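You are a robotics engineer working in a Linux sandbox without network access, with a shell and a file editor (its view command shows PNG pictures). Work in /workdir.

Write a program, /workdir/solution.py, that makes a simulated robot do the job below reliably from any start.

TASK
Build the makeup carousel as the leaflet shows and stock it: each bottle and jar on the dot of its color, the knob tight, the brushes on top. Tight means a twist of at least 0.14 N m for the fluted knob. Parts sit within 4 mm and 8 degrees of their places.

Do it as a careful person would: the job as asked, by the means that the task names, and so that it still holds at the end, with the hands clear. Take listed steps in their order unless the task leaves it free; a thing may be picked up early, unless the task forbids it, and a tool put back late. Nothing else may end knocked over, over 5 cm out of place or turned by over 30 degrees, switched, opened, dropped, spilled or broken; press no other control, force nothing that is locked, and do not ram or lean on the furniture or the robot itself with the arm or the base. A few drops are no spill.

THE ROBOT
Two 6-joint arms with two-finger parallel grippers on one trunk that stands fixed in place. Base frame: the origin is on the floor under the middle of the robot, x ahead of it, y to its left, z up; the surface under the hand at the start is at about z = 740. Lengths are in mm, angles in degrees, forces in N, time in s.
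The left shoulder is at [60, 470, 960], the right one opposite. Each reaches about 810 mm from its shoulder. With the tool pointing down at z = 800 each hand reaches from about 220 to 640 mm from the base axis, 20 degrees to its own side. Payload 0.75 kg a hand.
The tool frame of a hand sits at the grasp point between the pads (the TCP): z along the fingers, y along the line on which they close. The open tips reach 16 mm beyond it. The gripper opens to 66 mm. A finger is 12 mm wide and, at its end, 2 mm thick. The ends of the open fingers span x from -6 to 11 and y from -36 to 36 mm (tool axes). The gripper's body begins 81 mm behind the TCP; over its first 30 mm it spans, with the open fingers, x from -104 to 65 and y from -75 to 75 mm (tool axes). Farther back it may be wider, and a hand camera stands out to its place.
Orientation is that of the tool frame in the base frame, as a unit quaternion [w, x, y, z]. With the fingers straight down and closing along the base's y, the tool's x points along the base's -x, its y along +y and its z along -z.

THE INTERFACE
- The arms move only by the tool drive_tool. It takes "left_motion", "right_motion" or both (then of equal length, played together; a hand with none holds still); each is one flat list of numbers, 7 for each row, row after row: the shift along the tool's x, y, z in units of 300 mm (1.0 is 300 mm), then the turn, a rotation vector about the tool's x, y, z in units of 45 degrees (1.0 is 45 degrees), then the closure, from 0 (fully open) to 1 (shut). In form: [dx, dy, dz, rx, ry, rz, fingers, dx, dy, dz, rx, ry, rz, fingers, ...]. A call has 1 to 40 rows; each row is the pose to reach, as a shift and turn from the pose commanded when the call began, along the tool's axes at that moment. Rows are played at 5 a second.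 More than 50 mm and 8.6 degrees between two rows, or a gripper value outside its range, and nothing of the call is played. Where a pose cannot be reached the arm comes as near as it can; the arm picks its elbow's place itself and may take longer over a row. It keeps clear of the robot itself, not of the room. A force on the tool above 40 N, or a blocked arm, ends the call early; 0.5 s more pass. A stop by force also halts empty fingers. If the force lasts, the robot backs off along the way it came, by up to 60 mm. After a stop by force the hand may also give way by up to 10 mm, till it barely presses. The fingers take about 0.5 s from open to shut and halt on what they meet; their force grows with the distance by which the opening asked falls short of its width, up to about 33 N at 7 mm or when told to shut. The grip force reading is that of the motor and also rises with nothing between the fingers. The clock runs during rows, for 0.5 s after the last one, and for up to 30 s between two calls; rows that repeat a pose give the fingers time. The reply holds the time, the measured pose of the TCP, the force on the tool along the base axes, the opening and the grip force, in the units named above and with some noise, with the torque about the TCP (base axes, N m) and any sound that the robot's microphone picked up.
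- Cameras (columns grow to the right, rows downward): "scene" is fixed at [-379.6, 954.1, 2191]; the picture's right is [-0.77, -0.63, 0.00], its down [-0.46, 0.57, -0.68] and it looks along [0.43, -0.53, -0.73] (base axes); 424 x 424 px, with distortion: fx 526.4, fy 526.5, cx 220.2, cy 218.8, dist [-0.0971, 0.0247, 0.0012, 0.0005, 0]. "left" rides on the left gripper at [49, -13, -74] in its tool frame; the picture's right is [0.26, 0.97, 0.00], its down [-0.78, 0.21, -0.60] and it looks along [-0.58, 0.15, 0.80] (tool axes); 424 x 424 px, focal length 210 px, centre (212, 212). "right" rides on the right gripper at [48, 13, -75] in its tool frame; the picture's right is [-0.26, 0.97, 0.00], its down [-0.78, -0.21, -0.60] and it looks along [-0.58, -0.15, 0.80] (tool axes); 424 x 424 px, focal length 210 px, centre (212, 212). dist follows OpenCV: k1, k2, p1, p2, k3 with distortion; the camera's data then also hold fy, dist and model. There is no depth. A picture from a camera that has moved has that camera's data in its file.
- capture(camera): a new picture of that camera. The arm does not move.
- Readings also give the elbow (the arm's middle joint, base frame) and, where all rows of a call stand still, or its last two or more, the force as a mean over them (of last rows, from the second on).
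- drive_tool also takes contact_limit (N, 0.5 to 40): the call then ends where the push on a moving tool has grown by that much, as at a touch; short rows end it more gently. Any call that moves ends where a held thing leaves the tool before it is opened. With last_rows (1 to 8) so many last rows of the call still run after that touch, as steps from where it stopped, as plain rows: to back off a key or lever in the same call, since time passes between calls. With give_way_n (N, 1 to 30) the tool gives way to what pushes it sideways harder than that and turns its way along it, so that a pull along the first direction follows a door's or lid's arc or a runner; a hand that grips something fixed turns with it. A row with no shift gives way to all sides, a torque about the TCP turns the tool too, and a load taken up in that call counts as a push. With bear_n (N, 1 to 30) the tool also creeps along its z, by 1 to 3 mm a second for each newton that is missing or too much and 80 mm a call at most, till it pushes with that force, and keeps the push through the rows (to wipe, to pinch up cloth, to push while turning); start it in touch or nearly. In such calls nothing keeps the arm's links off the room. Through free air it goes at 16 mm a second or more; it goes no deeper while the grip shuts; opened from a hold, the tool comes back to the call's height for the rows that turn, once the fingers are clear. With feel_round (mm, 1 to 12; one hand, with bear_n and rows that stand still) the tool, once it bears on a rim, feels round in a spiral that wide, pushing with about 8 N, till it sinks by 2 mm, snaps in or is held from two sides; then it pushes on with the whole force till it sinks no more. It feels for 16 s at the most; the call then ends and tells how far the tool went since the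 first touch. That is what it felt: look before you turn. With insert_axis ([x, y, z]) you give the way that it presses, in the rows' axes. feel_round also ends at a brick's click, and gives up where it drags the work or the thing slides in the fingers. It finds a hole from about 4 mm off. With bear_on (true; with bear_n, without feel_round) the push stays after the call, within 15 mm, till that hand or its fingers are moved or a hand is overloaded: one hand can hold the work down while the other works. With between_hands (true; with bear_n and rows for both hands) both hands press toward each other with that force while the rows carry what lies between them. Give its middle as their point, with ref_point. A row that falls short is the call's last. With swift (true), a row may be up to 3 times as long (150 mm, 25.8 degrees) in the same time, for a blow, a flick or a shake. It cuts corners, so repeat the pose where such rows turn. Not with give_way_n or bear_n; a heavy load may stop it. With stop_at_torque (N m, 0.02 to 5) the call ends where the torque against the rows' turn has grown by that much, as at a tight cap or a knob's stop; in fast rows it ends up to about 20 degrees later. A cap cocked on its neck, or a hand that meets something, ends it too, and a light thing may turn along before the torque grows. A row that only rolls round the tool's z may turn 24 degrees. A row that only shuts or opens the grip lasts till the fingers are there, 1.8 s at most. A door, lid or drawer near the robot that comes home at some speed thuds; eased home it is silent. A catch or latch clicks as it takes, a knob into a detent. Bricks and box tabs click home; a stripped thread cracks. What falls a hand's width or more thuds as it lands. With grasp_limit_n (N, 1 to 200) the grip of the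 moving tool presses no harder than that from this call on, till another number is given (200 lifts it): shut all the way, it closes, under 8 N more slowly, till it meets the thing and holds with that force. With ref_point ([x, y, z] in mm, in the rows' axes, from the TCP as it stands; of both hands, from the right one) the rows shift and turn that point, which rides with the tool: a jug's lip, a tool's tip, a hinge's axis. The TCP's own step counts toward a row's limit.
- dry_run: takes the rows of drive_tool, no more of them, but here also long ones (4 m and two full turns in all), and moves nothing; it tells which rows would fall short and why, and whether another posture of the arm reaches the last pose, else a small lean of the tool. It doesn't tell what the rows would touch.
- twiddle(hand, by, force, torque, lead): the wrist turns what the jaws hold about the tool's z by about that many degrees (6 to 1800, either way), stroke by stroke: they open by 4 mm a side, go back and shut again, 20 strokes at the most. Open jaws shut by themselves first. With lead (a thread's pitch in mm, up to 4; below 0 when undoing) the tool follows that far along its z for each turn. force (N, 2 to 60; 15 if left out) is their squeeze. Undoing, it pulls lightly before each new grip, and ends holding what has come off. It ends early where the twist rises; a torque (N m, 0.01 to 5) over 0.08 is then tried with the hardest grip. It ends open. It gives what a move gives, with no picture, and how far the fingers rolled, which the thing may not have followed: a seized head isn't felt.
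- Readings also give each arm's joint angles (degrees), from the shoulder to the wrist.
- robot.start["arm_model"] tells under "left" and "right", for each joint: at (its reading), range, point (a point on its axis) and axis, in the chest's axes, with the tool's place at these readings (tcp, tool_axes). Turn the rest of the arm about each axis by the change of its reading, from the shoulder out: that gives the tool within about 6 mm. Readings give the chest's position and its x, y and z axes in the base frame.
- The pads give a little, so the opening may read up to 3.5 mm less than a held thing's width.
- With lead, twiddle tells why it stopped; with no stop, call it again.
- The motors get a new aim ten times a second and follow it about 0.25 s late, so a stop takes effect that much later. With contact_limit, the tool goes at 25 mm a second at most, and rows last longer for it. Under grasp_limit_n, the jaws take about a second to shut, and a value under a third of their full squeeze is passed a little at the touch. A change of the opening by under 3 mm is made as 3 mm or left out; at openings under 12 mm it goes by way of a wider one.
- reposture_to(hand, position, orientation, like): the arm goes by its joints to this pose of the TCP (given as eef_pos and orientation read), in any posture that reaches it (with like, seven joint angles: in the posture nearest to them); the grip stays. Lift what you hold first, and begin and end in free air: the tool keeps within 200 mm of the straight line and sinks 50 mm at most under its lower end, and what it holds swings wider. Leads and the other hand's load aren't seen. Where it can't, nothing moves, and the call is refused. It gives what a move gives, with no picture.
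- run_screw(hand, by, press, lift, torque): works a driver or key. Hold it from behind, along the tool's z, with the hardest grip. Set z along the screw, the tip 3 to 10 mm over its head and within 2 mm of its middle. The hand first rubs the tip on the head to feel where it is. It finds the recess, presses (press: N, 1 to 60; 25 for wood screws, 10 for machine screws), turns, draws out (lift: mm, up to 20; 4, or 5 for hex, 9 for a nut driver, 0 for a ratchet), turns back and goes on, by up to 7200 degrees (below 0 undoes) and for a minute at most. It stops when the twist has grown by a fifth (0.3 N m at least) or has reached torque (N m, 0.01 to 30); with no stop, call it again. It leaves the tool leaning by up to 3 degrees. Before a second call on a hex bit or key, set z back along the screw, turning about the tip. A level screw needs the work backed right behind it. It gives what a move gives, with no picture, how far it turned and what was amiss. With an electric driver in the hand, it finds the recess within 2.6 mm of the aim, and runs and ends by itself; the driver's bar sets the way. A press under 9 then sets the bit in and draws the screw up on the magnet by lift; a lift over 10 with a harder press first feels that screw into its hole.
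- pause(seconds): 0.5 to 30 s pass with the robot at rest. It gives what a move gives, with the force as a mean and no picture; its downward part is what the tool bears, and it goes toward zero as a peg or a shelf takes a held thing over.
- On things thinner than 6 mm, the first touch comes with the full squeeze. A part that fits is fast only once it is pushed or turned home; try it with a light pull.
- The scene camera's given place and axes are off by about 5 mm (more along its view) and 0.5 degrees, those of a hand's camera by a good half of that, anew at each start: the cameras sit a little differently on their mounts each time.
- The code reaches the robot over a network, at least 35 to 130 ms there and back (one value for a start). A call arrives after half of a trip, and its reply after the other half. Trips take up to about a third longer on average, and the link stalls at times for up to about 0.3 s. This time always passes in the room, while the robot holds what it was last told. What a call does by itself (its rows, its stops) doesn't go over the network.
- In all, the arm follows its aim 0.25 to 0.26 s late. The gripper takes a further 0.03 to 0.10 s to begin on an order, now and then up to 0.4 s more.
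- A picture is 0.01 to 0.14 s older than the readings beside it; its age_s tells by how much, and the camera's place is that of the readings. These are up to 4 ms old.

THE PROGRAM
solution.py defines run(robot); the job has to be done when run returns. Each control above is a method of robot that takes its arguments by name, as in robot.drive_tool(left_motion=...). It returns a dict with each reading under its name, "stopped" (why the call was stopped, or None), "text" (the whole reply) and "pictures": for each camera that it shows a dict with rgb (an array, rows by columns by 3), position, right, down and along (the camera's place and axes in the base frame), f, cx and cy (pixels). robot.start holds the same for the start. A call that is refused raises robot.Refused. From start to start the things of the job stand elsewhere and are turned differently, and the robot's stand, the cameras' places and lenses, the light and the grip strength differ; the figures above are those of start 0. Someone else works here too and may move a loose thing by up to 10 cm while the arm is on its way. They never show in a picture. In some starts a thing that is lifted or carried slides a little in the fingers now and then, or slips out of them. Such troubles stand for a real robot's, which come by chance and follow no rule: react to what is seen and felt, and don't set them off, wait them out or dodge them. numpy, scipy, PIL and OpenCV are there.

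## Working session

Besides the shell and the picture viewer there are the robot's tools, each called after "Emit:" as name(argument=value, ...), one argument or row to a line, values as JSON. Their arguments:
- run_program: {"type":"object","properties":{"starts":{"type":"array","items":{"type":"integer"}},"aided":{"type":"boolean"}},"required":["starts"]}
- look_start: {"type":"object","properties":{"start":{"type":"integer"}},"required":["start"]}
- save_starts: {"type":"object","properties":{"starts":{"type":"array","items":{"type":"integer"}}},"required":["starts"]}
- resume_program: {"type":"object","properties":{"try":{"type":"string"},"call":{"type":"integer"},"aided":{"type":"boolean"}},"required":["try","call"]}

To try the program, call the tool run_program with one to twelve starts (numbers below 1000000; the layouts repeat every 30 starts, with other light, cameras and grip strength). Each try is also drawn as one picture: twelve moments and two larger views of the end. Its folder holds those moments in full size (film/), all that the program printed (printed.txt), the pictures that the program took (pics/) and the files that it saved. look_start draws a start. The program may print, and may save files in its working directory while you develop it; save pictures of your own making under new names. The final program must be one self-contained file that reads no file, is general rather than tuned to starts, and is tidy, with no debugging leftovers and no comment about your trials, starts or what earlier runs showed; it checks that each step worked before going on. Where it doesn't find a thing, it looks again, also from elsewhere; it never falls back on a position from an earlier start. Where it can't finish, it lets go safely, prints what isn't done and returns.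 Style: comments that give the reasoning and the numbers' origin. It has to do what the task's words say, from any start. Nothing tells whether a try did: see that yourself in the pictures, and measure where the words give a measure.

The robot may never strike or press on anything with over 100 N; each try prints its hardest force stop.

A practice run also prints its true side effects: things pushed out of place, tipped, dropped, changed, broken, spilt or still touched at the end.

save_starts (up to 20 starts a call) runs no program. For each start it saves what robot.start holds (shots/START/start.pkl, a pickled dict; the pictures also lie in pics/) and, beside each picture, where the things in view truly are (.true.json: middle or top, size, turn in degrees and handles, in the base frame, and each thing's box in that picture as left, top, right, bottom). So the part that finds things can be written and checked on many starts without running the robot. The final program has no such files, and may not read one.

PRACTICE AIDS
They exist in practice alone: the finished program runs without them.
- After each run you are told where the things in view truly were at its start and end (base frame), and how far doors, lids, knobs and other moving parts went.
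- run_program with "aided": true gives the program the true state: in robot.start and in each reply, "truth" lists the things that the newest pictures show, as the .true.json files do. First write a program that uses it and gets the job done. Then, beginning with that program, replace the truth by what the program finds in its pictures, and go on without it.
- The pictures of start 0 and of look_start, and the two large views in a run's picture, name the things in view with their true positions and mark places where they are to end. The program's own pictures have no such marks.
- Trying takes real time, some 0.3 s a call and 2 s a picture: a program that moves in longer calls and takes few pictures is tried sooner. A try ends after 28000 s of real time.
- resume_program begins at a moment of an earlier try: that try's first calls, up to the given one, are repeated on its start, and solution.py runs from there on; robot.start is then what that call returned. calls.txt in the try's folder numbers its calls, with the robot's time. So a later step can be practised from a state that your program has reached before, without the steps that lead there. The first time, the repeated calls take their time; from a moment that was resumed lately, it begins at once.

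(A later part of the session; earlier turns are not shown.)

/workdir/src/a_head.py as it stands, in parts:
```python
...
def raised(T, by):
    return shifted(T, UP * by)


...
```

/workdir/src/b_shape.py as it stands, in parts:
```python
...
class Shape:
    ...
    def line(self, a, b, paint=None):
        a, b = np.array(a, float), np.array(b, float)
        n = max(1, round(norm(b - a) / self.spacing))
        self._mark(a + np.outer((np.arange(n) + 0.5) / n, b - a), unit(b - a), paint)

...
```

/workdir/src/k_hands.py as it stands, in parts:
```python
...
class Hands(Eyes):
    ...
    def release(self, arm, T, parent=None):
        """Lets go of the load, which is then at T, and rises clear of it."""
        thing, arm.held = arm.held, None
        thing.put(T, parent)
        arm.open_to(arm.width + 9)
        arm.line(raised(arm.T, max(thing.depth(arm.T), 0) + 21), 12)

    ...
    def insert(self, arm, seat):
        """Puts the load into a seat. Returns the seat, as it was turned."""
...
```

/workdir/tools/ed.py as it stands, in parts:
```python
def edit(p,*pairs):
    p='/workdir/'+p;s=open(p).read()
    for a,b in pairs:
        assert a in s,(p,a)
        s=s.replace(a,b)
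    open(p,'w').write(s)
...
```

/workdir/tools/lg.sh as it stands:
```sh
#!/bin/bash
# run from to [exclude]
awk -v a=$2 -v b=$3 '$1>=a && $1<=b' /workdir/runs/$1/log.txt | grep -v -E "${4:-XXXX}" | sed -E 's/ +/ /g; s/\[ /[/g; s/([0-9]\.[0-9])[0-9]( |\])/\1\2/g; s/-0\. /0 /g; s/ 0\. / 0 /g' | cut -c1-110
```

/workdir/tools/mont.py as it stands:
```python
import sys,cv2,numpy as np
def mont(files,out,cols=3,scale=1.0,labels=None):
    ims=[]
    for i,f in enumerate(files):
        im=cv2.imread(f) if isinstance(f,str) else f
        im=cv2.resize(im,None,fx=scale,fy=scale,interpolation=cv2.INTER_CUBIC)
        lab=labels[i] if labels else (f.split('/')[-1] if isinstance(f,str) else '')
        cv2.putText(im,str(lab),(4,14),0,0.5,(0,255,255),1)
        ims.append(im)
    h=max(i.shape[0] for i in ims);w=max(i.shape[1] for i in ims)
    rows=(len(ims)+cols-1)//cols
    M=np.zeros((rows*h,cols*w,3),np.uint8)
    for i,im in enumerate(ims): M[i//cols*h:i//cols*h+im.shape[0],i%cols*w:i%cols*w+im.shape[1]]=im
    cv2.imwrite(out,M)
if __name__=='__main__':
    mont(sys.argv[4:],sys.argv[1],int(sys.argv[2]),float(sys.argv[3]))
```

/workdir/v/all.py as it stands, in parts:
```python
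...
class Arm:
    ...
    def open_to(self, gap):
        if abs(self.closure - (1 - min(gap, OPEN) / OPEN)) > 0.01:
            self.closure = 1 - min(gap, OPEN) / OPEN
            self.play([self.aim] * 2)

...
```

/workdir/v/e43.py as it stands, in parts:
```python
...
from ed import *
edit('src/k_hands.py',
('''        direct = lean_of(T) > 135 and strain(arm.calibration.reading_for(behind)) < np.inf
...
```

```bash
cd /workdir; cat src/g_arm.py; sed -n 1,198p src/c_parts.py | grep -n -A22 "def brush_shape"; grep -n -A40 "def hand_balls" src/*.py | head -80
```

```text
# -------------------------------------------------------------------------------- motion

OPEN = 66.0
PAD = np.array([1.5, 0.0, 8.0])   # the middle of the pads, in the tool's frame
STIFFNESS = np.array([0.75, 4.6, 4.0, 1.4, 0.65, 0.18])   # N m for a degree between aim and reading
# Friction: by how many degrees each joint's aim leads its reading at rest (row 0), while it
# moves up (row 1) and while it moves down (row -1), and how much a short move of it scatters.
LEAD = np.array([[0, -0.15, 0, 0, 0, 0], [0.1, 0.95, 0.45, 0.35, 0.22, 0.2], [-0.1, 0.15, -0.45, -0.35, -0.22, -0.2]])
SHOULDER_LEAD = (0, -0.1, -0.22)   # in the same rows: what each N m of the arm's own weight adds
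SHOULDER_LIMIT = 11.6   # N m of weight; under more, the shoulder does not rise
SCATTER = np.array([0.06, 0.15, 0.15, 0.2, 0.13, 0.15])


class Trouble(Exception):
    """A step did not work; the message says how."""


class Arm:
    """One arm. It takes true poses, and makes up for its readings' errors and its friction."""

    def __init__(self, robot, side):
        self.robot, self.side = robot, side
        self.calibration = Calibration(side)
        self.closure = 0.0
        self.held, self.width = None, 0.0   # its load, and how wide that is between the pads
        self.skew = None   # while it watches the other hand: the shift that makes the two see alike
        self.mate = None
        self.note(robot.start)
        self.aim = self.q.copy()
        self.bias = np.zeros(6)   # what the last moves needed on top of LEAD

    def note(self, reply):
        self.reply = reply
        self.q = read_joints(self.side, reply)
        self.gap = reply[self.side + "_finger_gap"]
        if self.mate and self.mate.reply is not reply:   # an arm at rest creeps by millimetres
            self.mate.note(reply)

    @property
    def T(self):
        return self.calibration.tool(self.q)

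    @property
    def watcher(self):
        """The arm whose camera best shows how this one's load meets its seat."""
        return self if self.mate.skew is None else self.mate

    @property
    def mass(self):
        return self.held.kind.mass if self.held else 0.0

    def balls(self, q, gap):
        """Balls that fill the hand and the forearm."""
        T, joints = self.calibration.tool(q), chain(self.side, self.calibration.true_joints(q))[1]
        hand = hand_balls(self.side, round(gap))
        forearm = np.c_[np.linspace(joints[3], joints[2], 8), np.full(8, 40)]
        return np.vstack([np.c_[carry(T, hand[:, :3]), hand[:, 3]], forearm])

    def reading_for(self, T):
        q = self.calibration.reading_for(T)
        if q is None:
            raise Trouble("the %s arm cannot reach there" % self.side)
        return q

    def lead(self, q, ways):
        weight = gravity_load(self.side, q)
        lead = LEAD[ways, np.arange(6)] + self.bias - (gravity_load(self.side, q, self.mass) - weight) / STIFFNESS
        lead[1] = min(lead[1] + SHOULDER_LEAD[ways[1]] * weight[1], 69.8 - q[1])   # its range ends at 70
        return lead

    def play(self, aims, **options):
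        """Plays joint aims as rows. Returns False if the robot ended the call early."""
        # Within the limits for a row. Under a heavy load, haste reads as a force and stops the call.
        steps, longest = [self.aim], 40 if self.mass < 0.2 else 16
        for aim in aims:
            d = offset(chain(self.side, steps[-1])[0], chain(self.side, aim)[0])
            rolls = np.array_equal(steps[-1][:5], aim[:5])
            n = 1 + int(max(norm(d[:3]) / longest, norm(d[3:]) / (16 if rolls else 7.5)))
            steps += list(np.linspace(steps[-1], aim, n + 1)[1:])
        # Twenty rows turn by less than half a circle, so their rotation vectors stay unambiguous.
        for first in range(1, len(steps), 20):
            start, batch = chain(self.side, self.aim)[0], steps[first:first + 20]
            rows = [np.r_[offset(start, chain(self.side, aim)[0]) / np.repeat((300, 45), 3), self.closure]
                    for aim in batch]
            try:
                self.note(self.robot.drive_tool(**{self.side + "_motion": np.ravel(rows).tolist()}, **options))
            except self.robot.Refused as refusal:
                raise Trouble("a move was refused (%s)" % refusal)
            if self.reply["stopped"] or "out of reach" in self.reply["text"]:
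                self.take_aim()
                return False
            self.aim = batch[-1]
        return True

    def take_aim(self):
        """Rows count from the commanded pose. Where a call has left that unknown, this sets it."""
        self.aim = self.q.copy()
        reading = [self.reply[self.side + name] for name in ("_eef_pos", "_orientation", "_joint angles")]
        with contextlib.suppress(self.robot.Refused):
            self.note(self.robot.reposture_to(hand=self.side, **dict(zip(("position", "orientation", "like"), reading))))

    @property
    def grips(self):
        # The pads give by up to 3.5 mm, and by 1.3 mm on the thin dividers.
        return self.held is not None and self.gap > max(self.width - 5, 1.2)

    def track(self, readings, free=True):
        """Leads the joints through a list of readings. In free air, it learns from how they follow."""
        aims, before, ways, runs, self.skew = [], self.q, np.zeros(6, int), np.zeros(6), None
        for q in readings:
            step = np.where(np.abs(q - before) > 0.03, q - before, 0)
            runs = np.where(step * ways < 0, 0, runs) + np.abs(step)
            ways = np.where(step != 0, np.sign(step).astype(int), ways)
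            before = before + step
            aims.append(q + self.lead(q, ways))
        finished = self.play(aims + aims[-1:])
        if self.held and not self.grips:
            raise Trouble("the %s slipped out of the fingers" % self.held.name)
        if not finished:
            raise Trouble("the %s arm was stopped" % self.side)
        if free:
            self.bias += 0.5 * np.clip(readings[-1] - self.q, -1, 1) * (ways != 0)

    def straight(self, A, B, step):
        """Readings along the straight way between two poses, with a gentle start and end."""
        d = offset(A, B)
        n = 2 + int(1.5 * max(norm(d[:3]) / step, norm(d[3:]) / 7))
        return [self.reading_for(A @ nudge(d * share)) for share in eased(n)]

    def line(self, T, step=25, free=True):
        self.track(self.straight(self.T, T, step), free)

    def settle(self, T, point, spreads, tries=8):
        """Corrects until a point that rides with the tool is where it would be with the tool at T,
        to within spreads (shifts and turns in the base's axes)."""
        frame = pose(point, T[:3, :3].T)
        for attempt in range(tries + 1):
            miss = offset(self.T @ frame, T @ frame) / spreads
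            # That is five times the scatter of a move, and more force than friction feigns.
            if attempt and miss[2] * spreads[2] < -5 and self.reply[self.side + "_force"][2] > 7:
                self.relax()
                raise Trouble("the %s hand has come down on something" % self.side)
            if norm(miss) < 1 or attempt == tries:
                return
            J = transfer(inverse(frame)) @ jacobian(self.side, self.q) / np.array(spreads)[:, None]
            # Each joint that moves adds its scatter, so as few as possible are to move.
            offers = []
            for chosen in itertools.product((0, 1), repeat=6):
                A = J * chosen
                step = np.linalg.solve(A.T @ A + np.eye(6) / 4, A.T @ miss)
                offers.append((norm(miss - A @ step) ** 2 + norm(A * SCATTER) ** 2, step))
            self.track([self.q + min(offers[1:], key=lambda offer: offer[0])[1]])

    def roll(self, angle):
        """Rolls the downward hand to an angle. Returns the twist (N m) that the wrist then bears,
        its own friction included: the mean of what its lag and the torque reading tell."""
        for step in np.linspace(self.aim[5], angle, 2 + int(abs(angle - self.aim[5]) / 160))[1:]:
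            if not self.play([np.r_[self.aim[:5], step]] * 2):
                raise Trouble("the %s wrist was stopped" % self.side)
        return ((self.aim[5] - self.q[5]) * STIFFNESS[5] + self.reply[self.side + "_torque"][2]) / 2

    def open_to(self, gap):
        if abs(self.closure - (1 - min(gap, OPEN) / OPEN)) > 0.01:
            self.closure = 1 - min(gap, OPEN) / OPEN
            self.play([self.aim] * 2)

    def shut(self):
        self.closure = 1.0
        self.play([self.aim] * 2, grasp_limit_n=200)

    def relax(self):
        """Stops pressing on what the hand has met."""
        self.play([self.q + self.lead(self.q, np.zeros(6, int))] * 2)

    def look(self):
        picture = Picture(self.robot.capture(camera=self.side)["pictures"][self.side], self.calibration, self.q)
        picture.cover_fingers(self.gap)
        if self.skew is not None:
            picture.skew = self.skew
        return picture


def eased(n):
    return (1 - np.cos(np.pi * np.arange(1, n + 1) / n)) / 2


def swing(a, b):
    """Readings between two postures, by the joints."""
    n = 2 + int(1.5 * np.max(np.abs(b - a) / (4, 4, 5, 7, 7, 7)))
    return [a + (b - a) * share for share in eased(n)]
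152:def brush_shape():
153-    s = Shape()
154-    s.barrel("black", 11.5, 1.2, 30.7)
155-    s.circle(11.5, 1.2, "black")
156-    s.barrel(None, 11.8, 30.7, 41.3)   # the ferrule mirrors whatever is near
157-    s.circle(11.8, 30.7)
158-    s.circle(11.9, 41.3)
159-    head = ((11.5, 41.3), (15.9, 56), (17.3, 61.5), (14.9, 68.5))
160-    for low, high in zip(head, head[1:]):
161-        s.flank(*low, *high, "bristle")
162-    s.circle(*head[-1])
163-    for r, z0, z1 in ((11.5, 41.3, 48), (13.5, 48, 56), (15.9, 56, 65), (14.9, 65, 68.5)):
164-        s.solid("bristle", prism(polygon(r), z0, z1))
165-    return s
166-
167-
168-# A finger's corners in the tool's frame, y counted from half the gap: the four of its tip,
169-# then the same four at its root (near the camera or far, inner or outer).
170-FINGER = np.array([(7.1, 0.6, 17.1), (-2.8, 0.6, 17.1), (7.1, 3.6, 17.1), (-2.8, 3.6, 17.1),
171-                   (23, 7.9, -54), (-29, 7.9, -54), (20.6, 36.7, -54), (-29, 30, -54)])
172-
173-
174-def fingers(gap):
src/c_parts.py:190:def hand_balls(side, gap):
src/c_parts.py-191-    """Balls (middle and radius, in the tool's frame) that fill a hand, up to its wrist."""
src/c_parts.py-192-    share = np.linspace(0, 1, 12)[:, None, None] ** 1.5
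src/c_parts.py-193-    edges = np.vstack([(c[:4] + share * (c[4:] - c[:4])).reshape(-1, 3) for c in fingers(gap)])
src/c_parts.py-194-    body = ([(0, y, -83, 23) for y in np.linspace(-56, 56, 7)]   # the rail
src/c_parts.py-195-            + [(x, way * (gap / 2 + 20), -54, 17) for x in (-12, 8) for way in (1, -1)]   # the fingers' roots
src/c_parts.py-196-            + [(54, 13 * MIRROR[side], -80, 16), (-80, -8, -120, 28), (-80, 8, -120, 28)]   # cameras
src/c_parts.py-197-            + [(0, 0, z, 38) for z in (-125, -160, -200)])
src/c_parts.py-198-    return np.vstack([np.c_[edges, np.zeros(len(edges))], body])
```

```bash
cd /workdir; cat tools/cut.py; sed -n 222,240p runs/042_start31/calls.txt | cut -c1-200; ls runs/042_start31 | head -20; ls runs/042_start31/pics | sed -n 60,80p
```

```text
import sys;sys.path.insert(0,'/workdir/tools')
from lib import *
L=load(sys.argv[1]);ims=[]
caps=[i for i,(n,kw,r) in enumerate(L['log']) if n=='capture']
for a in sys.argv[2:]:
    i=max(c for c in caps if c<=int(a));n,kw,r=L['log'][i]
    im=(255*(np.asarray(r['pictures'][kw['camera']]['rgb'])[...,::-1]/255)**.8).astype('u1').copy();cv2.putText(im,str(i),(5,20),0,.7,(0,0,255),2);ims.append(im)
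cv2.imwrite('/workdir/v/a.png',np.vstack([np.hstack((ims+[ims[0]*0]*6)[k:k+3]) for k in range(0,len(ims),3)]))
222 459.5 s drive_tool
223 460.4 s drive_tool
224 461.6 s drive_tool
225 466.4 s drive_tool
226 470.9 s drive_tool
227 474.1 s drive_tool
228 474.2 s capture
229 476.0 s drive_tool
230 477.5 s drive_tool
231 478.5 s drive_tool
232 479.8 s drive_tool
233 482.7 s drive_tool
234 487.4 s drive_tool
235 491.8 s drive_tool
236 493.0 s drive_tool
237 493.0 s capture
238 493.1 s capture
239 494.9 s drive_tool
240 495.0 s capture
calls.txt
film
film.png
log.pkl
log.txt
pics
printed.txt
solution.py
1008_right.png
1021_right.json
1021_right.png
1038_right.json
1038_right.png
1071_right.json
1071_right.png
109_left.json
109_left.png
1105_right.json
1105_right.png
1121_right.json
1121_right.png
1131_left.json
1131_left.png
1134_left.json
1134_left.png
1142_left.json
1142_left.png
1148_left.json
1148_left.png
```

```bash
cd /workdir; python3 tools/cut.py 042_start31 218 228 237 240 242; cat tools/lib.py | head -60
```

```text
import sys,pickle,glob,time,json
sys.path.insert(0,'/workdir/tools')
from mont import mont
exec(compile(''.join(open(f).read() for f in sorted(glob.glob('/workdir/src/*.py'))),'/workdir/v/all.py','exec'))
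open('/workdir/v/all.py','w').write(''.join(open(f).read() for f in sorted(glob.glob('/workdir/src/*.py'))))
np.set_printoptions(linewidth=200,suppress=True,precision=2)
def draw(p,items,size=620,box=None,gamma=.8):
    px=np.vstack([p.outline(m[s],T)[0] for sh,T in items for m,s in [p.visible(sh,T)]]+[np.zeros((0,2))])
    if box is None: c=(px.min(0)+px.max(0))/2;r=(px.max(0)-px.min(0)).max()/2+8
    else: c=np.array(box[:2],float);r=box[2]
    z=size/2/r;M=np.array([[z,0,size/2-z*c[0]],[0,z,size/2-z*c[1]]])
    im=cv2.warpAffine((255*(np.asarray(p.data['rgb'])[...,::-1]/255)**gamma).astype('u1'),M,(size,size),flags=cv2.INTER_CUBIC)
    for q in px: cv2.circle(im,tuple(np.rint((q*z+M[:,2])*16).astype(int)),14,(0,0,255),-1,cv2.LINE_AA,4)
    return im
def survey_pictures(L):
    cal={s:Calibration(s) for s in SHOULDER};P=[];S0=[]
    for side in cal:
        S=[s for s in L["shots"] if s[0]==side];d=dict(S[0][3]["pictures"][side]);d["rgb"]=np.mean([s[3]["pictures"][side]["rgb"] for s in S],0)
        f=Picture(d,None,None).fit(fingers_shape(S[0][2]),inverse(camera_mount(side)),firmness(Calibration.SPREAD[12:]),reaches=(24,16,10,6,4,3,2,1.5,1.5))
        S0.append(Sighting(cal[side],S[0][1],None,f))
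    adjust(S0,{})
    for side,q,gap,r in L["shots"]:
        p=Picture(r["pictures"][side],cal[side],q);p.cover_fingers(gap);P.append(p)
    return cal,P,S0
def load(run):
    f=open(f'/workdir/runs/{run}/log.pkl','rb');x=pickle.load(f);n=int(run.split('start')[1])
    if isinstance(x,dict): return dict(x,n=n)
    L=dict(log=[x],states={},base=0,n=n)
    while 1:
        try: x=pickle.load(f)
        except Exception: return L
        L['states'].update(x) if isinstance(x,dict) else L['log'].append(x)
def truth(L):
    out={}
    for n,kw,r in L['log']:
        for t in r.get('truth') or []: out[(t['name'],*t['centre'])]=t
    return list(out.values())
exec(open('/workdir/dev/spy.py').read())
def state(run,key): return load_state(load(run)['states'][key][1],None)
def shots(run,h=None):
    """{call number: Picture} with the calibration of the run's last state"""
    L=load(run);h=h or load_state(list(L['states'].values())[-1][1],None);cal={a.side:a.calibration for a in h.arms};out={};last=L['log'][0][2]
    for i,(n,kw,r) in enumerate(L['log']):
        if n=='capture' and kw['camera']!='scene':
            s=kw['camera'];p=Picture(r['pictures'][s],cal[s],read_joints(s,last));p.gap=last[s+'_finger_gap'];p.cover_fingers(p.gap);out[i+L['base']]=p
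        elif 'time' in r and 'left_eef_pos' in r: last=r
    return out
def bgr(p): return np.asarray(p.data['rgb'])[...,::-1].astype('u1').copy()
```

View /workdir/v/a.png

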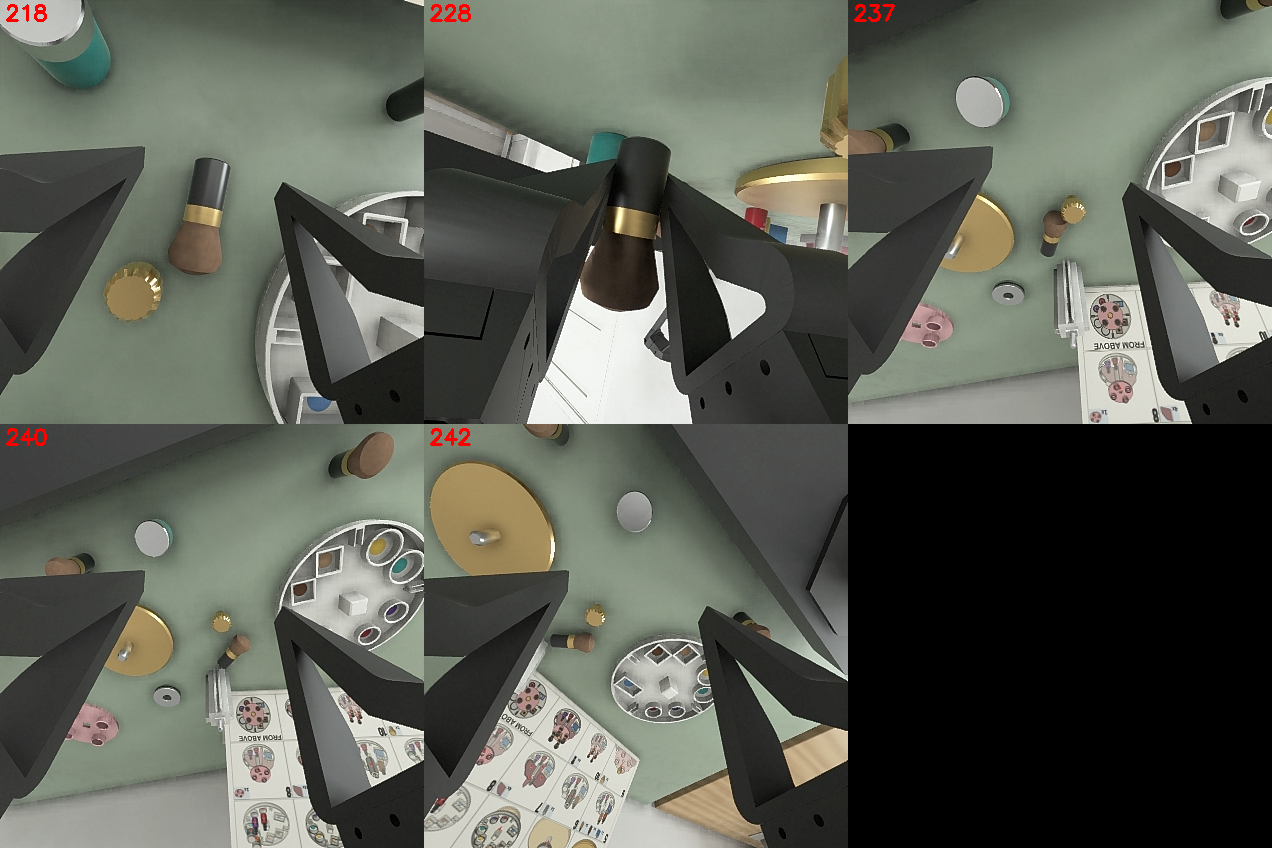

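```bash
cd /workdir; tools/lg.sh 042_start52 150 232 | head -40; echo; tools/lg.sh 042_start58 165 250 | head -40; cat runs/042_start52/printed.txt | tail -20
```

```text
152 spot red lacquer [0.1 0.4 0 0 ] 0.9 0.78
152 RESULT ok red lacquer 2
153 TRUTH [([433.0, -205.0, 777.0], 0), ([436.0, -73.0, 777.0], 0)] MODEL [431. -206. 777.] 0
153 MARK tested3 398 51 249
153 TEST brush 69 15
156 spot brush [0.4 -0.4 0.0 0 ] 0.8 0.48
158 spot brush [-0.4 -0.0 -0.0 -0.0] 0.8 0.55
163 grip 32.3 [-1.1 -0.1 -0.0 0.2 -0.1 0.0]
168 SAY Try 1 with the brush: the brush slipped out of the fingers.
169 MARK trouble4 419 51 249
174 spot brush [-1.5 7.8 0 0 ] 0.0 0.54
176 spot brush [-4.2 1.1 0 0 ] 0.0 0.54
179 spot brush [-4. -2.0 0 0. ] 0.0 0.56
227 SAY Try 2 with the brush: the brush is not to be found.
228 MARK trouble5 509 55 257
230 spot brush [-5.2 -1.0 0 0 ] 0.1 0.54
232 spot brush [-4.7 -4.6 0 -0.0] 0.1 0.52

167 spot teal jar [0.1 -0.4 0.0 0.0] 0.8 0.66
167 RESULT ok teal jar 2
168 TRUTH [([323.0, -193.0, 760.0], 0)] MODEL [325. -190. 760.] 0
168 MARK tested2 433 50 248
168 TEST brush 65 25
172 spot brush [0.5 -0.1 0.0 -0.0] 0.9 0.47
174 spot brush [0.0 -0.0 -0.0 0 ] 0.8 0.59
179 grip 32.6 [-0.5 1. -0.1 -0.4 0.0 -0.1]
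184 SAY Try 1 with the brush: the brush slipped out of the fingers.
185 MARK trouble3 460 51 248
191 spot brush [0 0 0. -0.] 0.0 0.54
194 spot brush [0.8 11.1 0 -0.0] 0.0 0.62
197 spot brush [0 0 0 -0.] 0.0 0.56
245 SAY Try 2 with the brush: the brush is not to be found.
246 MARK trouble4 553 54 257
249 spot brush [-0.2 7.5 0 0 ] 0.0 0.5
1881 Try 7 with the brush: the brush is not to be found.
1882 Giving up: the brush would not go into its place.
1882 Not done: the brush is not in its place
```

```bash
cd /workdir; python3 tools/cut.py 042_start52 158 169 172 174 180 184 188 192 196
```

```text
(no output)
```

View /workdir/v/a.png

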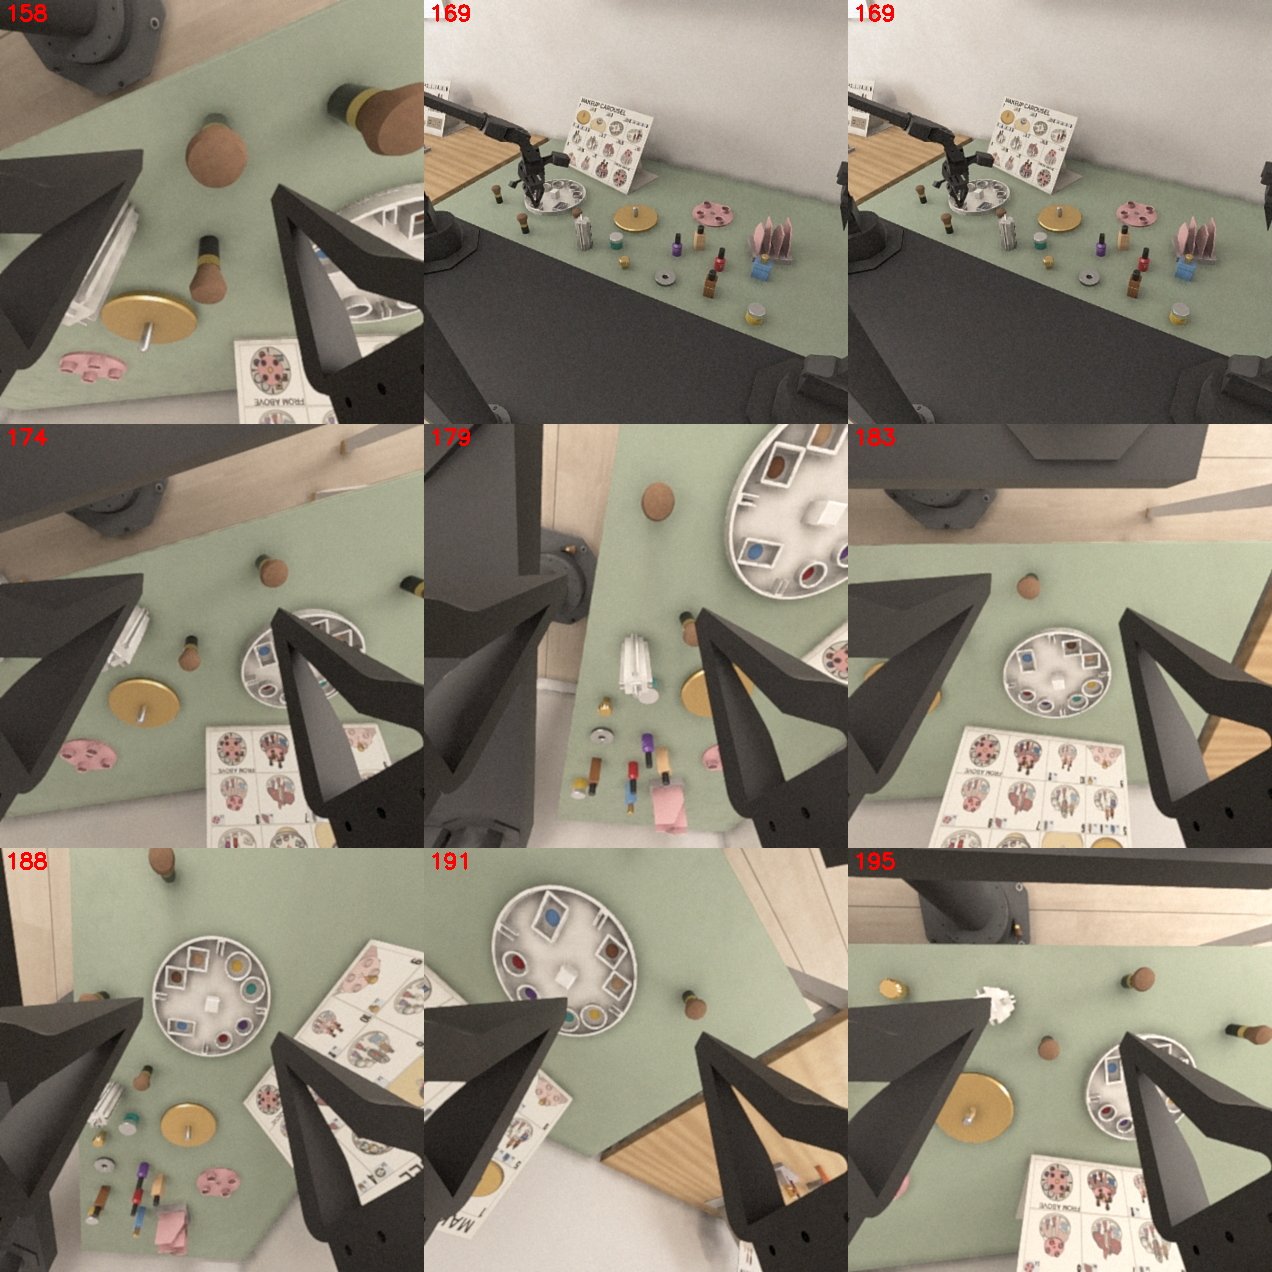

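```bash
cd /workdir; python3 tools/cut.py 042_start58 174 185 191 197 215 230; cp v/a.png v/b.png; python3 tools/cut.py 042_start57 346 351 354 357; tools/lg.sh 042_start57 335 405 | head -30
```

```text
342 spot perfume [-0.2 0.0 0.5 0 ] 0.9 0.69
343 TRUTH [([253.0, 138.0, 752.0], 90)] MODEL [243. 140. 752.] 90
343 MARK found5 825 154 270
343 stow brush left 0.1 [355. 20.] 0
345 spot brush [-6.6 0.3 0 0 ] 0.1 0.41
345 SAY Try 1 with the brush: the brush is not where it was.
346 MARK trouble6 836 159 270
348 spot brush [12.0 -1.2 0 -0.0] 0.2 0.57
350 spot brush [7.5 -10.2 0 0 ] 0.2 0.58
353 spot brush [-8.2 -2.3 0 -0.0] 0.3 0.61
401 SAY Try 2 with the brush: the brush is not to be found.
402 MARK trouble7 916 162 270
405 spot brush [11.3 0.1 0 0. ] 0.2 0.53
```

View /workdir/v/b.png

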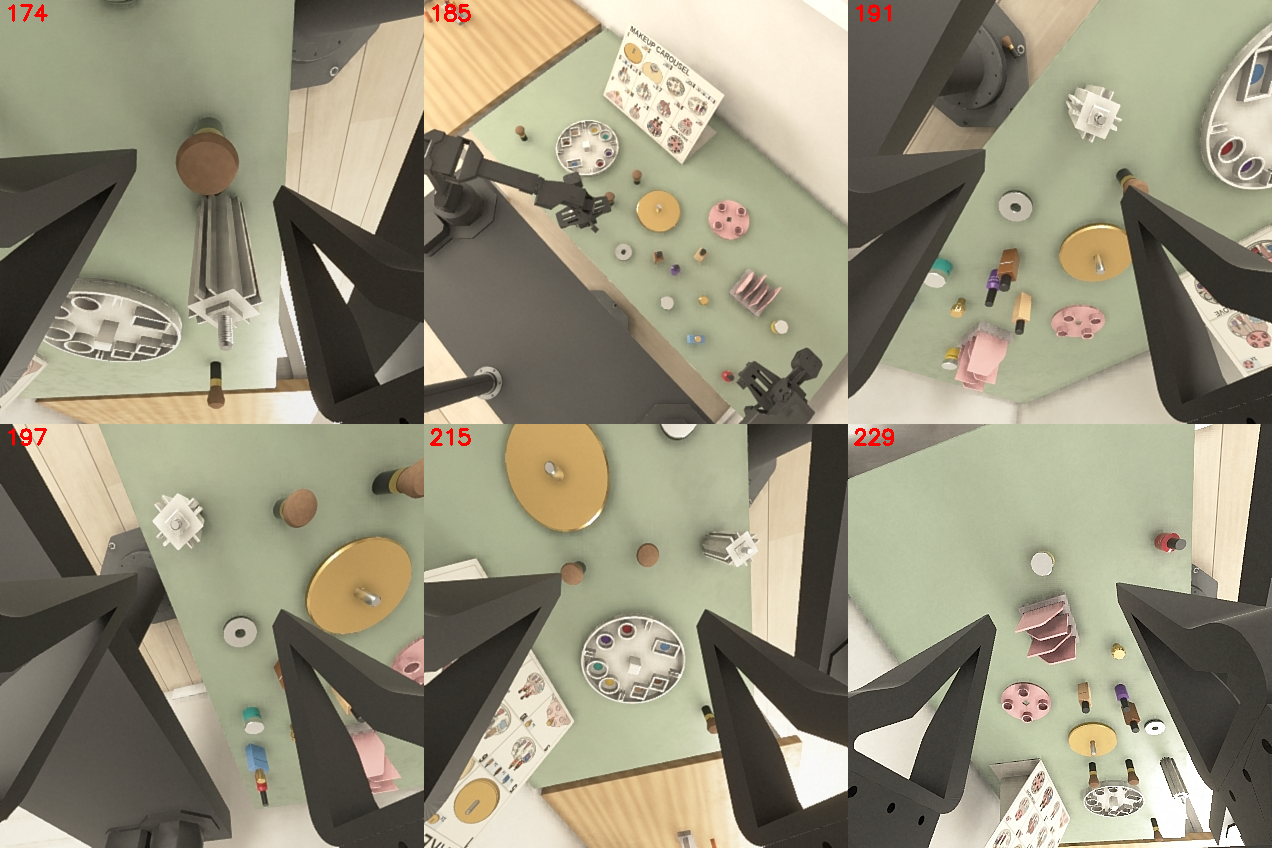

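View /workdir/v/a.png

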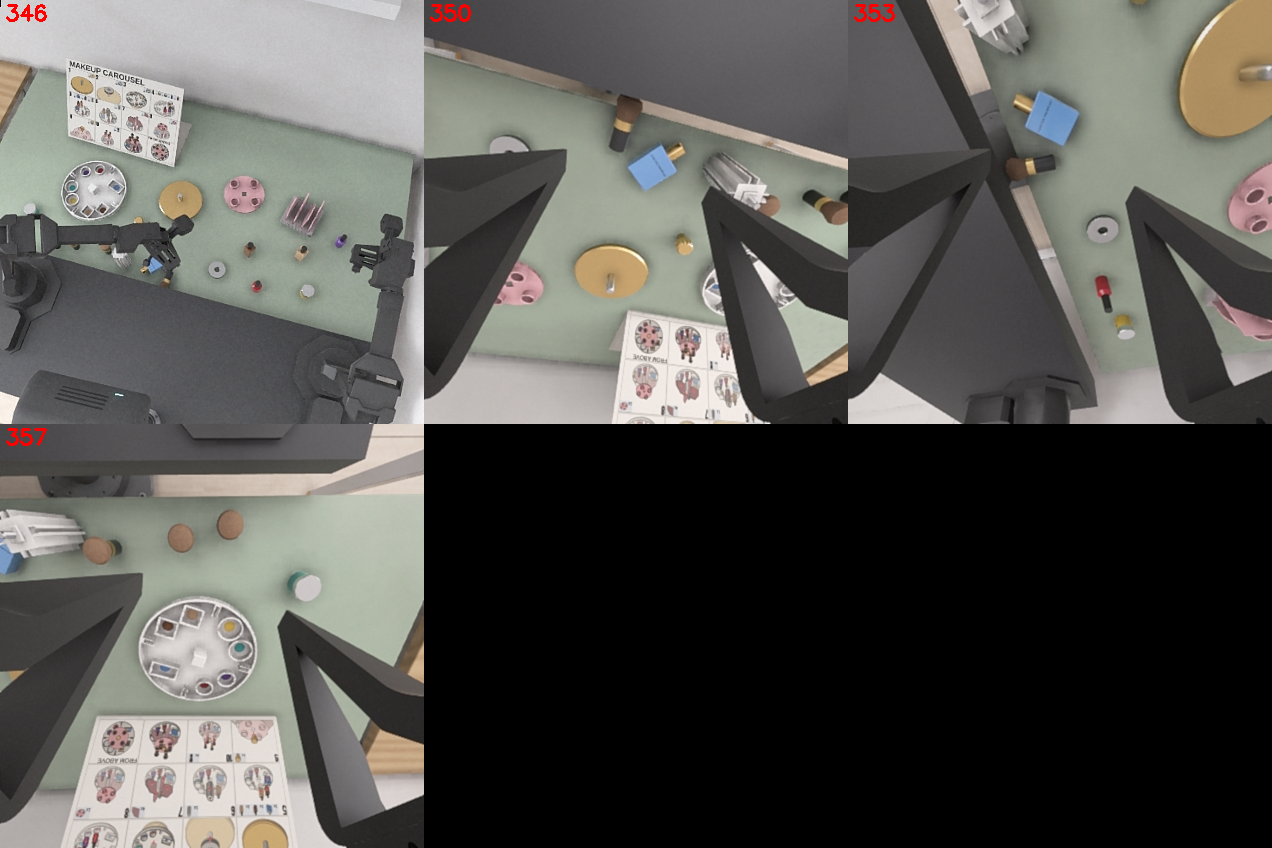

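```bash
cd /workdir; cp -r src v/src_042; python3 - <<'E'
import sys;sys.path.insert(0,'tools')
from ed import *
edit('src/k_hands.py',("        arm.open_to(arm.width + 9)\n        arm.line(raised(arm.T, max(thing.depth","        arm.open_to(max(arm.width, thing.kind.grip.width) + 9)   # a brush's head is wider than its handle\n        arm.line(raised(arm.T, max(thing.depth"))
E
cat src/a_head.py src/b_shape.py; sed -n 1,150p src/c_parts.py; sed -n 166,190p src/c_parts.py
```

```text
"""Builds and stocks the makeup carousel.

Units are mm, degrees and N. Poses are 4x4 matrices in the base frame unless a name says
otherwise; a part's own frame has its origin in the middle of its underside, z up.
"""
import collections
import contextlib
import copy
import functools
import itertools

import cv2
import numpy as np
from scipy.optimize import linear_sum_assignment
from scipy.spatial.transform import Rotation

TABLE_Z = 740.0
UP = np.array([0.0, 0.0, 1.0])


# ------------------------------------------------------------------------------ geometry

def turn(axis, degrees):
    """Rotation matrix about axis 0, 1 or 2."""
    c, s = np.cos(np.radians(degrees)), np.sin(np.radians(degrees))
    i, j = (axis + 1) % 3, (axis + 2) % 3
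    R = np.eye(3)
    R[i, i], R[i, j], R[j, i], R[j, j] = c, -s, s, c
    return R


def pose(position=(0, 0, 0), R=None):
    T = np.eye(4)
    T[:3, 3] = position
    if R is not None:
        T[:3, :3] = R
    return T


def upright(x, y, z, yaw=0.0):
    return pose((x, y, z), turn(2, yaw))


def inverse(T):
    return pose(-T[:3, :3].T @ T[:3, 3], T[:3, :3].T)


def carry(T, points):
    return np.asarray(points, float) @ T[:3, :3].T + T[:3, 3]


def nudge(d):
    """The pose for a shift d[:3] and a rotation vector d[3:] in degrees."""
    return pose(d[:3], cv2.Rodrigues(np.radians(np.asarray(d[3:], float)))[0])


def offset(A, B):
    """The d for which A @ nudge(d) is B."""
    D = inverse(A) @ B
    return np.r_[D[:3, 3], Rotation.from_matrix(D[:3, :3]).as_rotvec(degrees=True)]


def transfer(T):
    """The matrix that turns a nudge of the frame T into the same nudge of the frame T is given in."""
    R, (x, y, z) = T[:3, :3], np.radians(T[:3, 3])
    return np.block([[R, np.array([[0, -z, y], [z, 0, -x], [-y, x, 0]]) @ R], [np.zeros((3, 3)), R]])


def firmness(spreads, about=np.eye(4)):
    """Inverse covariance of a part's pose, from six spreads that hold in the frame `about` of it."""
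    A = transfer(inverse(about)) / np.array(spreads, float)[:, None]
    return A.T @ A


def shifted(T, by):
    return pose(by) @ T


def raised(T, by):
    return shifted(T, UP * by)


def spun(T, degrees, pivot=None):
    """The pose T, turned about the vertical through a point (its own origin, if none is given)."""
    pivot = T[:3, 3] if pivot is None else np.asarray(pivot, float)
    return upright(*pivot, degrees) @ shifted(T, -pivot)


def unturned(T):
    """The frame at the origin of T that has the base's axes, given in the frame T."""
    return pose(R=T[:3, :3].T)


def yaw_of(T):
    return np.degrees(np.arctan2(T[1, 0], T[0, 0]))


def lean_of(T):
    return np.degrees(np.arccos(np.clip(T[2, 2], -1, 1)))


def wrap(angle, period=360.0):
    return (angle + period / 2) % period - period / 2


def heading(v):
    return np.degrees(np.arctan2(v[1], v[0]))


def norm(v):
    return float(np.linalg.norm(v))


def unit(v):
    v = np.asarray(v, float)
    return v / np.maximum(np.linalg.norm(v, axis=-1, keepdims=True), 1e-9)


# -------------------------------------------------------------------------------- shapes

# What is known of the colour on the inner side of an edge, as a direction in RGB.
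CUES = collections.defaultdict(lambda: (0, 0, 0), white=(1, 1, 1), black=(-1, -1, -1), red=(1, -1, 0),
                               pink=(1, -1, 0), teal=(-1, 1, 0), blue=(-1, 0, 1), purple=(0, -1, 1),
                               **dict.fromkeys(("gold", "yellow", "tan", "brown", "bristle"), (1, 0, -1)))


class Shape:
    """A part as the camera sees it: points on its edges, and painted solids that can hide them."""

    def __init__(self, spacing=1.93):
        self.spacing = spacing
        self.marks = np.zeros((0, 9))   # point, tangent (the inner side on its left), cue
        self.flanks = []
        self.ridges = np.zeros((0, 15))   # marks, and the normals of the two faces that meet there
        self.solids = []

    def _mark(self, points, tangents, paint):
        columns = np.broadcast_arrays(points, tangents, np.array(CUES[paint], float))
        self.marks = np.vstack([self.marks, np.hstack(columns)])

    def line(self, a, b, paint=None):
        a, b = np.array(a, float), np.array(b, float)
        n = max(1, round(norm(b - a) / self.spacing))
        self._mark(a + np.outer((np.arange(n) + 0.5) / n, b - a), unit(b - a), paint)

    def loop(self, corners, z, paint=None, hole=False):
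        corners = list(corners[::-1] if hole else corners)
        for a, b in zip(corners, corners[1:] + corners[:1]):
            self.line((*a, z), (*b, z), paint)

    def circle(self, r, z, paint=None, at=(0, 0), hole=False):
        n = max(10, round(2 * np.pi * r / self.spacing))
        a = np.arange(n) * 2 * np.pi / n
        ring = np.c_[np.cos(a), np.sin(a), 0 * a]
        self._mark(ring * r + (*at, z), np.cross(UP, ring) * (-1 if hole else 1), paint)

    def flank(self, r0, z0, r1, z1, paint=None, at=(0, 0)):
        """The outline of a cone's or cylinder's side, which moves with the viewpoint."""
        self.flanks.append((r0, z0, r1, z1, CUES[paint], np.array([*at, 0.0])))

    def plate(self, paint, corners, half, T):
        """A thin plate in the x-z plane of T. Its edges lie too close together to be told apart, so
        only those count that make its outline."""
        for a, b in zip(corners, np.roll(corners, -1, 0)):
            for y in (-half, half):
                edge = Shape(self.spacing)
                edge.line(*carry(T, np.insert([a, b] if y < 0 else [b, a], 1, y, axis=1)), paint)
                normals = np.array([(0, y, 0), (b[1] - a[1], 0, a[0] - b[0])]) @ T[:3, :3].T
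                self.ridges = np.vstack([self.ridges, np.c_[edge.marks, np.tile(normals.ravel(), (len(edge.marks), 1))]])
        faces = prism(corners, -half, half, T[:3, :3] @ turn(0, 90))
        faces[:, 3] += faces[:, :3] @ T[:3, 3]
        self.solid(paint, faces)

    def solid(self, paint, outer, bore=None):
        self.solids.append((paint, outer, bore))

    def barrel(self, paint, r, z0, z1, at=(0, 0), bore=None):
        self.flank(r, z0, r, z1, paint, at)
        self.solid(paint, prism(polygon(r, at), z0, z1), bore and prism(polygon(bore * 1.01, at), z0 - 1, z1 + 1))

    def block(self, paint, corners, z0, z1):
        self.loop(corners, z1)
        for c in corners:
            self.line((*c, z0), (*c, z1))
        self.solid(paint, prism(corners, z0, z1))

    def joined(self, other, height):
        """This shape with the edges of another one that stands on its axis."""
        both = copy.copy(self)
        both.marks = np.vstack([self.marks, other.marks + np.r_[UP * height, np.zeros(6)]])
        both.flanks = self.flanks + [(r0, z0 + height, r1, z1 + height, *rest) for r0, z0, r1, z1, *rest in other.flanks]
        return both

    def edges(self, eye):
        """All edge points for a viewpoint in the part's frame, hidden ones included."""
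        facing = np.einsum("nfk,nk->fn", self.ridges[:, 9:].reshape(-1, 2, 3), eye - self.ridges[:, :3]) > 0
        ridges = self.ridges[:, :9].copy()
        ridges[:, 3:6] *= np.subtract(*facing, dtype=int)[:, None]
        marks, below = [self.marks.copy(), ridges], None
        # Seen from below, a level edge has its inner side on the other hand.
        marks[0][(self.marks[:, 2] > eye[2]) & (self.marks[:, 5] == 0), 3:6] *= -1
        for r0, z0, r1, z1, cue, at in self.flanks:
            e = eye - at
            slope = (r1 - r0) / (z1 - z0)
            spread = np.arccos(np.clip((r0 + slope * (e[2] - z0)) / max(norm(e[:2]), 1e-6), -1, 1))
            n = max(1, round((z1 - z0) / self.spacing))
            t = (np.arange(n)[:, None] + 0.5) / n
            for way in (1, -1):
                angle = np.arctan2(e[1], e[0]) + way * spread
                out = np.array([np.cos(angle), np.sin(angle), 0])
                a, b = at + out * r0 + UP * z0, at + out * r1 + UP * z1
                # Seen from inside the cone's shadow, the side has no outline.
                tangent = unit(b - a) * way * (0.15 < spread < np.pi - 0.15)
                marks.append(np.hstack(np.broadcast_arrays(a + t * (b - a), tangent, np.array(cue, float))))
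                if below and below[:2] == (r0, z0):   # between two sides, it runs along their ridge
                    angles = np.arctan2(e[1], e[0]) + way * np.arange(below[2], spread, self.spacing / r0)
                    ring = np.c_[np.cos(angles), np.sin(angles), 0 * angles]
                    marks.append(np.c_[at + ring * r0 + UP * z0, np.cross(UP, ring), np.tile(cue, (len(ring), 1))])
            below = (r1, z1, spread)
        return np.vstack(marks)

    def cast(self, points, eye, margin=0.0):
        """For each point, the solid that the eye sees on the way to it (-1 for none) and how far
        that is along the way from the point (0) to the eye (1)."""
        which, where = np.full(len(points), -1), np.zeros(len(points))
        for k, (_, outer, bore) in enumerate(self.solids):
            near, far = crossing(outer, points, eye, -margin)
            i = np.flatnonzero(far > near)
            if bore is not None and len(i):
                enter, leave = crossing(bore, points[i], eye, margin)
                far[i] = np.where(leave < far[i], far[i], np.minimum(enter, far[i]))
            seen = far > np.maximum(near, where)
            which[seen], where[seen] = k, far[seen]
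        return which, where

    def hides(self, points, eye):
        return self.cast(points, eye, 0.2)[0] >= 0

    def distance(self, points):
        """How far each point lies outside the part, at the least."""
        return np.min([outside(outer, points) if bore is None else
                       np.maximum(outside(outer, points), -outside(bore, points))
                       for _, outer, bore in self.solids], 0)


def polygon(r, at=(0, 0)):
    n = 24 if r < 40 else 48
    a = np.arange(n) * 2 * np.pi / n
    return np.c_[np.cos(a), np.sin(a)] * r + at


def rectangle(length, width, at=(0, 0), yaw=0):
    corners = np.array([(-1, -1), (1, -1), (1, 1), (-1, 1)]) * (length / 2, width / 2) + at
    return corners @ turn(2, yaw)[:2, :2].T


def prism(corners, z0, z1, R=np.eye(3)):
    """A convex prism as rows (normal, distance) of its faces; corners run anticlockwise."""
    corners = np.asarray(corners, float)
    sides = unit(np.roll(corners, -1, 0) - corners)
    normals = np.c_[sides[:, 1], -sides[:, 0], 0 * sides[:, 0]]
    distances = np.r_[(normals[:, :2] * corners).sum(1), z1, -z0]
    return np.c_[np.vstack([normals, UP, -UP]) @ R.T, distances]


def outside(faces, points):
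    return (points @ faces[:, :3].T - faces[:, 3]).max(1)


def crossing(faces, points, eye, margin):
    """From where to where (0 to 1) the way from each point to the eye is inside a convex solid."""
    start = points @ faces[:, :3].T - faces[:, 3] - margin
    fall = start - (faces[:, :3] @ eye - faces[:, 3] - margin)
    t = start / np.where(np.abs(fall) < 1e-9, 1e-9, fall)
    entering = fall > -1e-9
    return np.where(entering, t, 0).max(1).clip(0), np.where(entering, 1, t).min(1).clip(None, 1)


# --------------------------------------------------------------------------------- parts
# All sizes were measured in close-up pictures of the hand cameras.

def foot_shape():
    s = Shape(2.93)
    s.circle(72.5, 14)
    s.solid("gold", prism(polygon(72.5), 0, 14))
    s.barrel("steel", 8, 14, 49)
    s.circle(5.4, 52)
    return s


def ring_shape():
    s = Shape()
    s.barrel("steel", 28, 1, 12, bore=8.55)
    s.circle(28, 1)
    s.circle(28, 12)
    s.circle(8.55, 12, hole=True)
    return s


# The turntable's pockets: the middle, the kind of thing that fits, and the pocket's turn.
POCKETS = [((36.55, 72.6), "jar"), ((72.6, 36.55), "jar"), ((72.6, -36.55), "lacquer"), ((36.55, -72.6), "lacquer"),
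           ((-54.1, -56.0), "perfume"), ((-36.55, 72.6), "foundation"), ((-72.6, 36.55), "foundation")]
FLOOR, POCKET_TOP = 5.0, 19.0   # heights on the turntable


def turntable_shape():
    s = Shape(2.93)
    s.circle(113, 20.2, "white")
    s.circle(109.25, 20.2, "white", hole=True)
    s.solid("white", prism(polygon(113), 0, 20.2), prism(polygon(109.9), FLOOR - 0.5, 99))
    for at, kind in POCKETS:
        if kind in ("jar", "lacquer"):
            inner, outer = (20.65, 23.75) if kind == "jar" else (15.5, 18.65)
            s.circle(outer, POCKET_TOP, "white", at)
            s.circle(inner, POCKET_TOP - 1, "white", at, hole=True)
            outer, inner = polygon(outer, at), polygon(inner * 1.01, at)
        else:
            sizes = ((48.0, 25.3), (55.0, 32.8)) if kind == "perfume" else ((29.3, 29.3), (36.9, 36.9))
            inner, outer = (rectangle(*size, at) for size in sizes)
            s.loop(outer, POCKET_TOP, "white")
            s.loop(inner, POCKET_TOP - 1, "white", hole=True)
        s.solid("white", prism(outer, FLOOR, POCKET_TOP), prism(inner, 0, 99))
        s.circle(10.8, FLOOR + 0.3, "black", at)
    for yaw, y in itertools.product(range(0, 360, 90), (4.8, -4.8)):
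        wall = rectangle(24.5, 1.85, (97.2, y), yaw)
        s.loop(wall, 20.3, "white")
        s.solid("white", prism(wall, FLOOR, 20.3))
    s.loop(rectangle(24, 24), 36.2)
    s.solid("white", prism(rectangle(24, 24), FLOOR, 36.2))
    return s


def jar_shape(paint):
    s = Shape()
    s.barrel(paint, 19.9, 3, 28.5)
    s.circle(19.9, 3, paint)
    s.circle(19.8, 28.5)
    s.barrel(None, 20.1, 28.5, 39.5)   # the lid's side mirrors whatever is near
    s.solid("steel", prism(polygon(20.1), 39.5, 40))
    s.circle(20.1, 40)
    return s


def lacquer_shape(paint):
    s = Shape()
    s.barrel(paint, 15, 1, 37)
    s.circle(15, 1, paint)
    s.circle(15, 37)
    s.solid(paint, prism(polygon(11), 37, 40))
    s.barrel("black", 8.08, 41.7, 74)
    s.circle(8.08, 41.7, "black")
    s.circle(8.08, 74)
    return s


def bottle_shape(paint, length, width, shoulder, cap, top):
    s = Shape()
    s.block(paint, rectangle(length, width), 1, shoulder)
    s.loop(rectangle(length, width), 1, paint)
    s.barrel(cap, 9.2, shoulder, top)
    s.circle(9.2, top)
    return s


def column_shape():
    s = Shape()
    s.block("white", rectangle(32, 32), 0, 102.3)
    s.loop(rectangle(32, 32), 0)
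    s.block("white", rectangle(16, 16), 102.3, 106.3)
    s.barrel("steel", 4, 106.3, 122)
    s.circle(4, 122)
    for yaw, y in itertools.product(range(0, 360, 90), (3.9, -3.9)):
        s.block("white", rectangle(7, 3.2, (19.5, y), yaw), 0, 98)
    return s


PLATE = np.array([(-44, 0), (44, 0), (44, 50), (7.9, 100), (-44, 100)], float)   # x and z; tall side at -x


def divider_shape():
    s = Shape()
    s.plate("pink", PLATE, 2, np.eye(4))
    return s


RACK_SLOTS = [upright(0, 42 - 28 * i, 4, 180 * i) for i in range(4)]


def rack_shape(dividers=()):
    s = Shape(2.93)
    s.block("rack", rectangle(104.3, 116.4), 0, 19.75)
    s.loop(rectangle(104.3, 116.4), 0)
    for slot in RACK_SLOTS:
        s.loop(rectangle(90, 5.5, slot[:2, 3]), 19.75, hole=True)
    for T in dividers:
        s.plate("pink", PLATE, 2, T)
    return s


CUPS = [48.3 * turn(2, 45 + 90 * i)[:2, 0] for i in range(4)]
DECK_FLOOR = 6.9


def deck_shape():
    s = Shape(2.93)
    s.circle(69.2, 0.8, "pink")
    s.circle(69.5, DECK_FLOOR)
    s.loop(rectangle(16.8, 16.8), DECK_FLOOR, hole=True)
    s.solid("pink", prism(polygon(69.2), 0, DECK_FLOOR), prism(rectangle(16.8, 16.8), -1, 9))
    for at in CUPS:
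        s.barrel("pink", 15.7, DECK_FLOOR, 19.2, at, bore=12.4)
        s.circle(15.4, 20.7, at=at)
        s.circle(12.4, 19.9, at=at, hole=True)
    return s


def knob_shape():
    s = Shape(1.47)
    s.barrel(None, 8.7, 0, 20)   # the hub and the flutes mirror whatever is near
    s.circle(8.7, 0)
    s.barrel(None, 14.7, 20, 34)
    s.circle(14.4, 20)
    s.solid("gold", prism(polygon(11.9), 34, 37))
    s.circle(11.9, 37)
    return s



# A finger's corners in the tool's frame, y counted from half the gap: the four of its tip,
# then the same four at its root (near the camera or far, inner or outer).
FINGER = np.array([(7.1, 0.6, 17.1), (-2.8, 0.6, 17.1), (7.1, 3.6, 17.1), (-2.8, 3.6, 17.1),
                   (23, 7.9, -54), (-29, 7.9, -54), (20.6, 36.7, -54), (-29, 30, -54)])


def fingers(gap):
    return [(FINGER + (0, gap / 2, 0)) * (1, way, 1) for way in (1, -1)]


def fingers_shape(gap):
    """The edges with which the open fingers stand out against the room."""
    s = Shape(1.47)
    for way, c in zip((1, -1), fingers(gap)):
        run = [c[2] + 0.38 * (c[6] - c[2]), c[2], c[0], c[1], c[1] + 0.8 * (c[5] - c[1])][::way]
        for a, b in zip(run, run[1:]):
            if norm(a - b) > 5:   # in the tool's frame, the camera sees the level tip from below
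                s.line(*((b, a) if a[2] == b[2] else (a, b)), "black")
    return s


@functools.cache
def hand_balls(side, gap):
```

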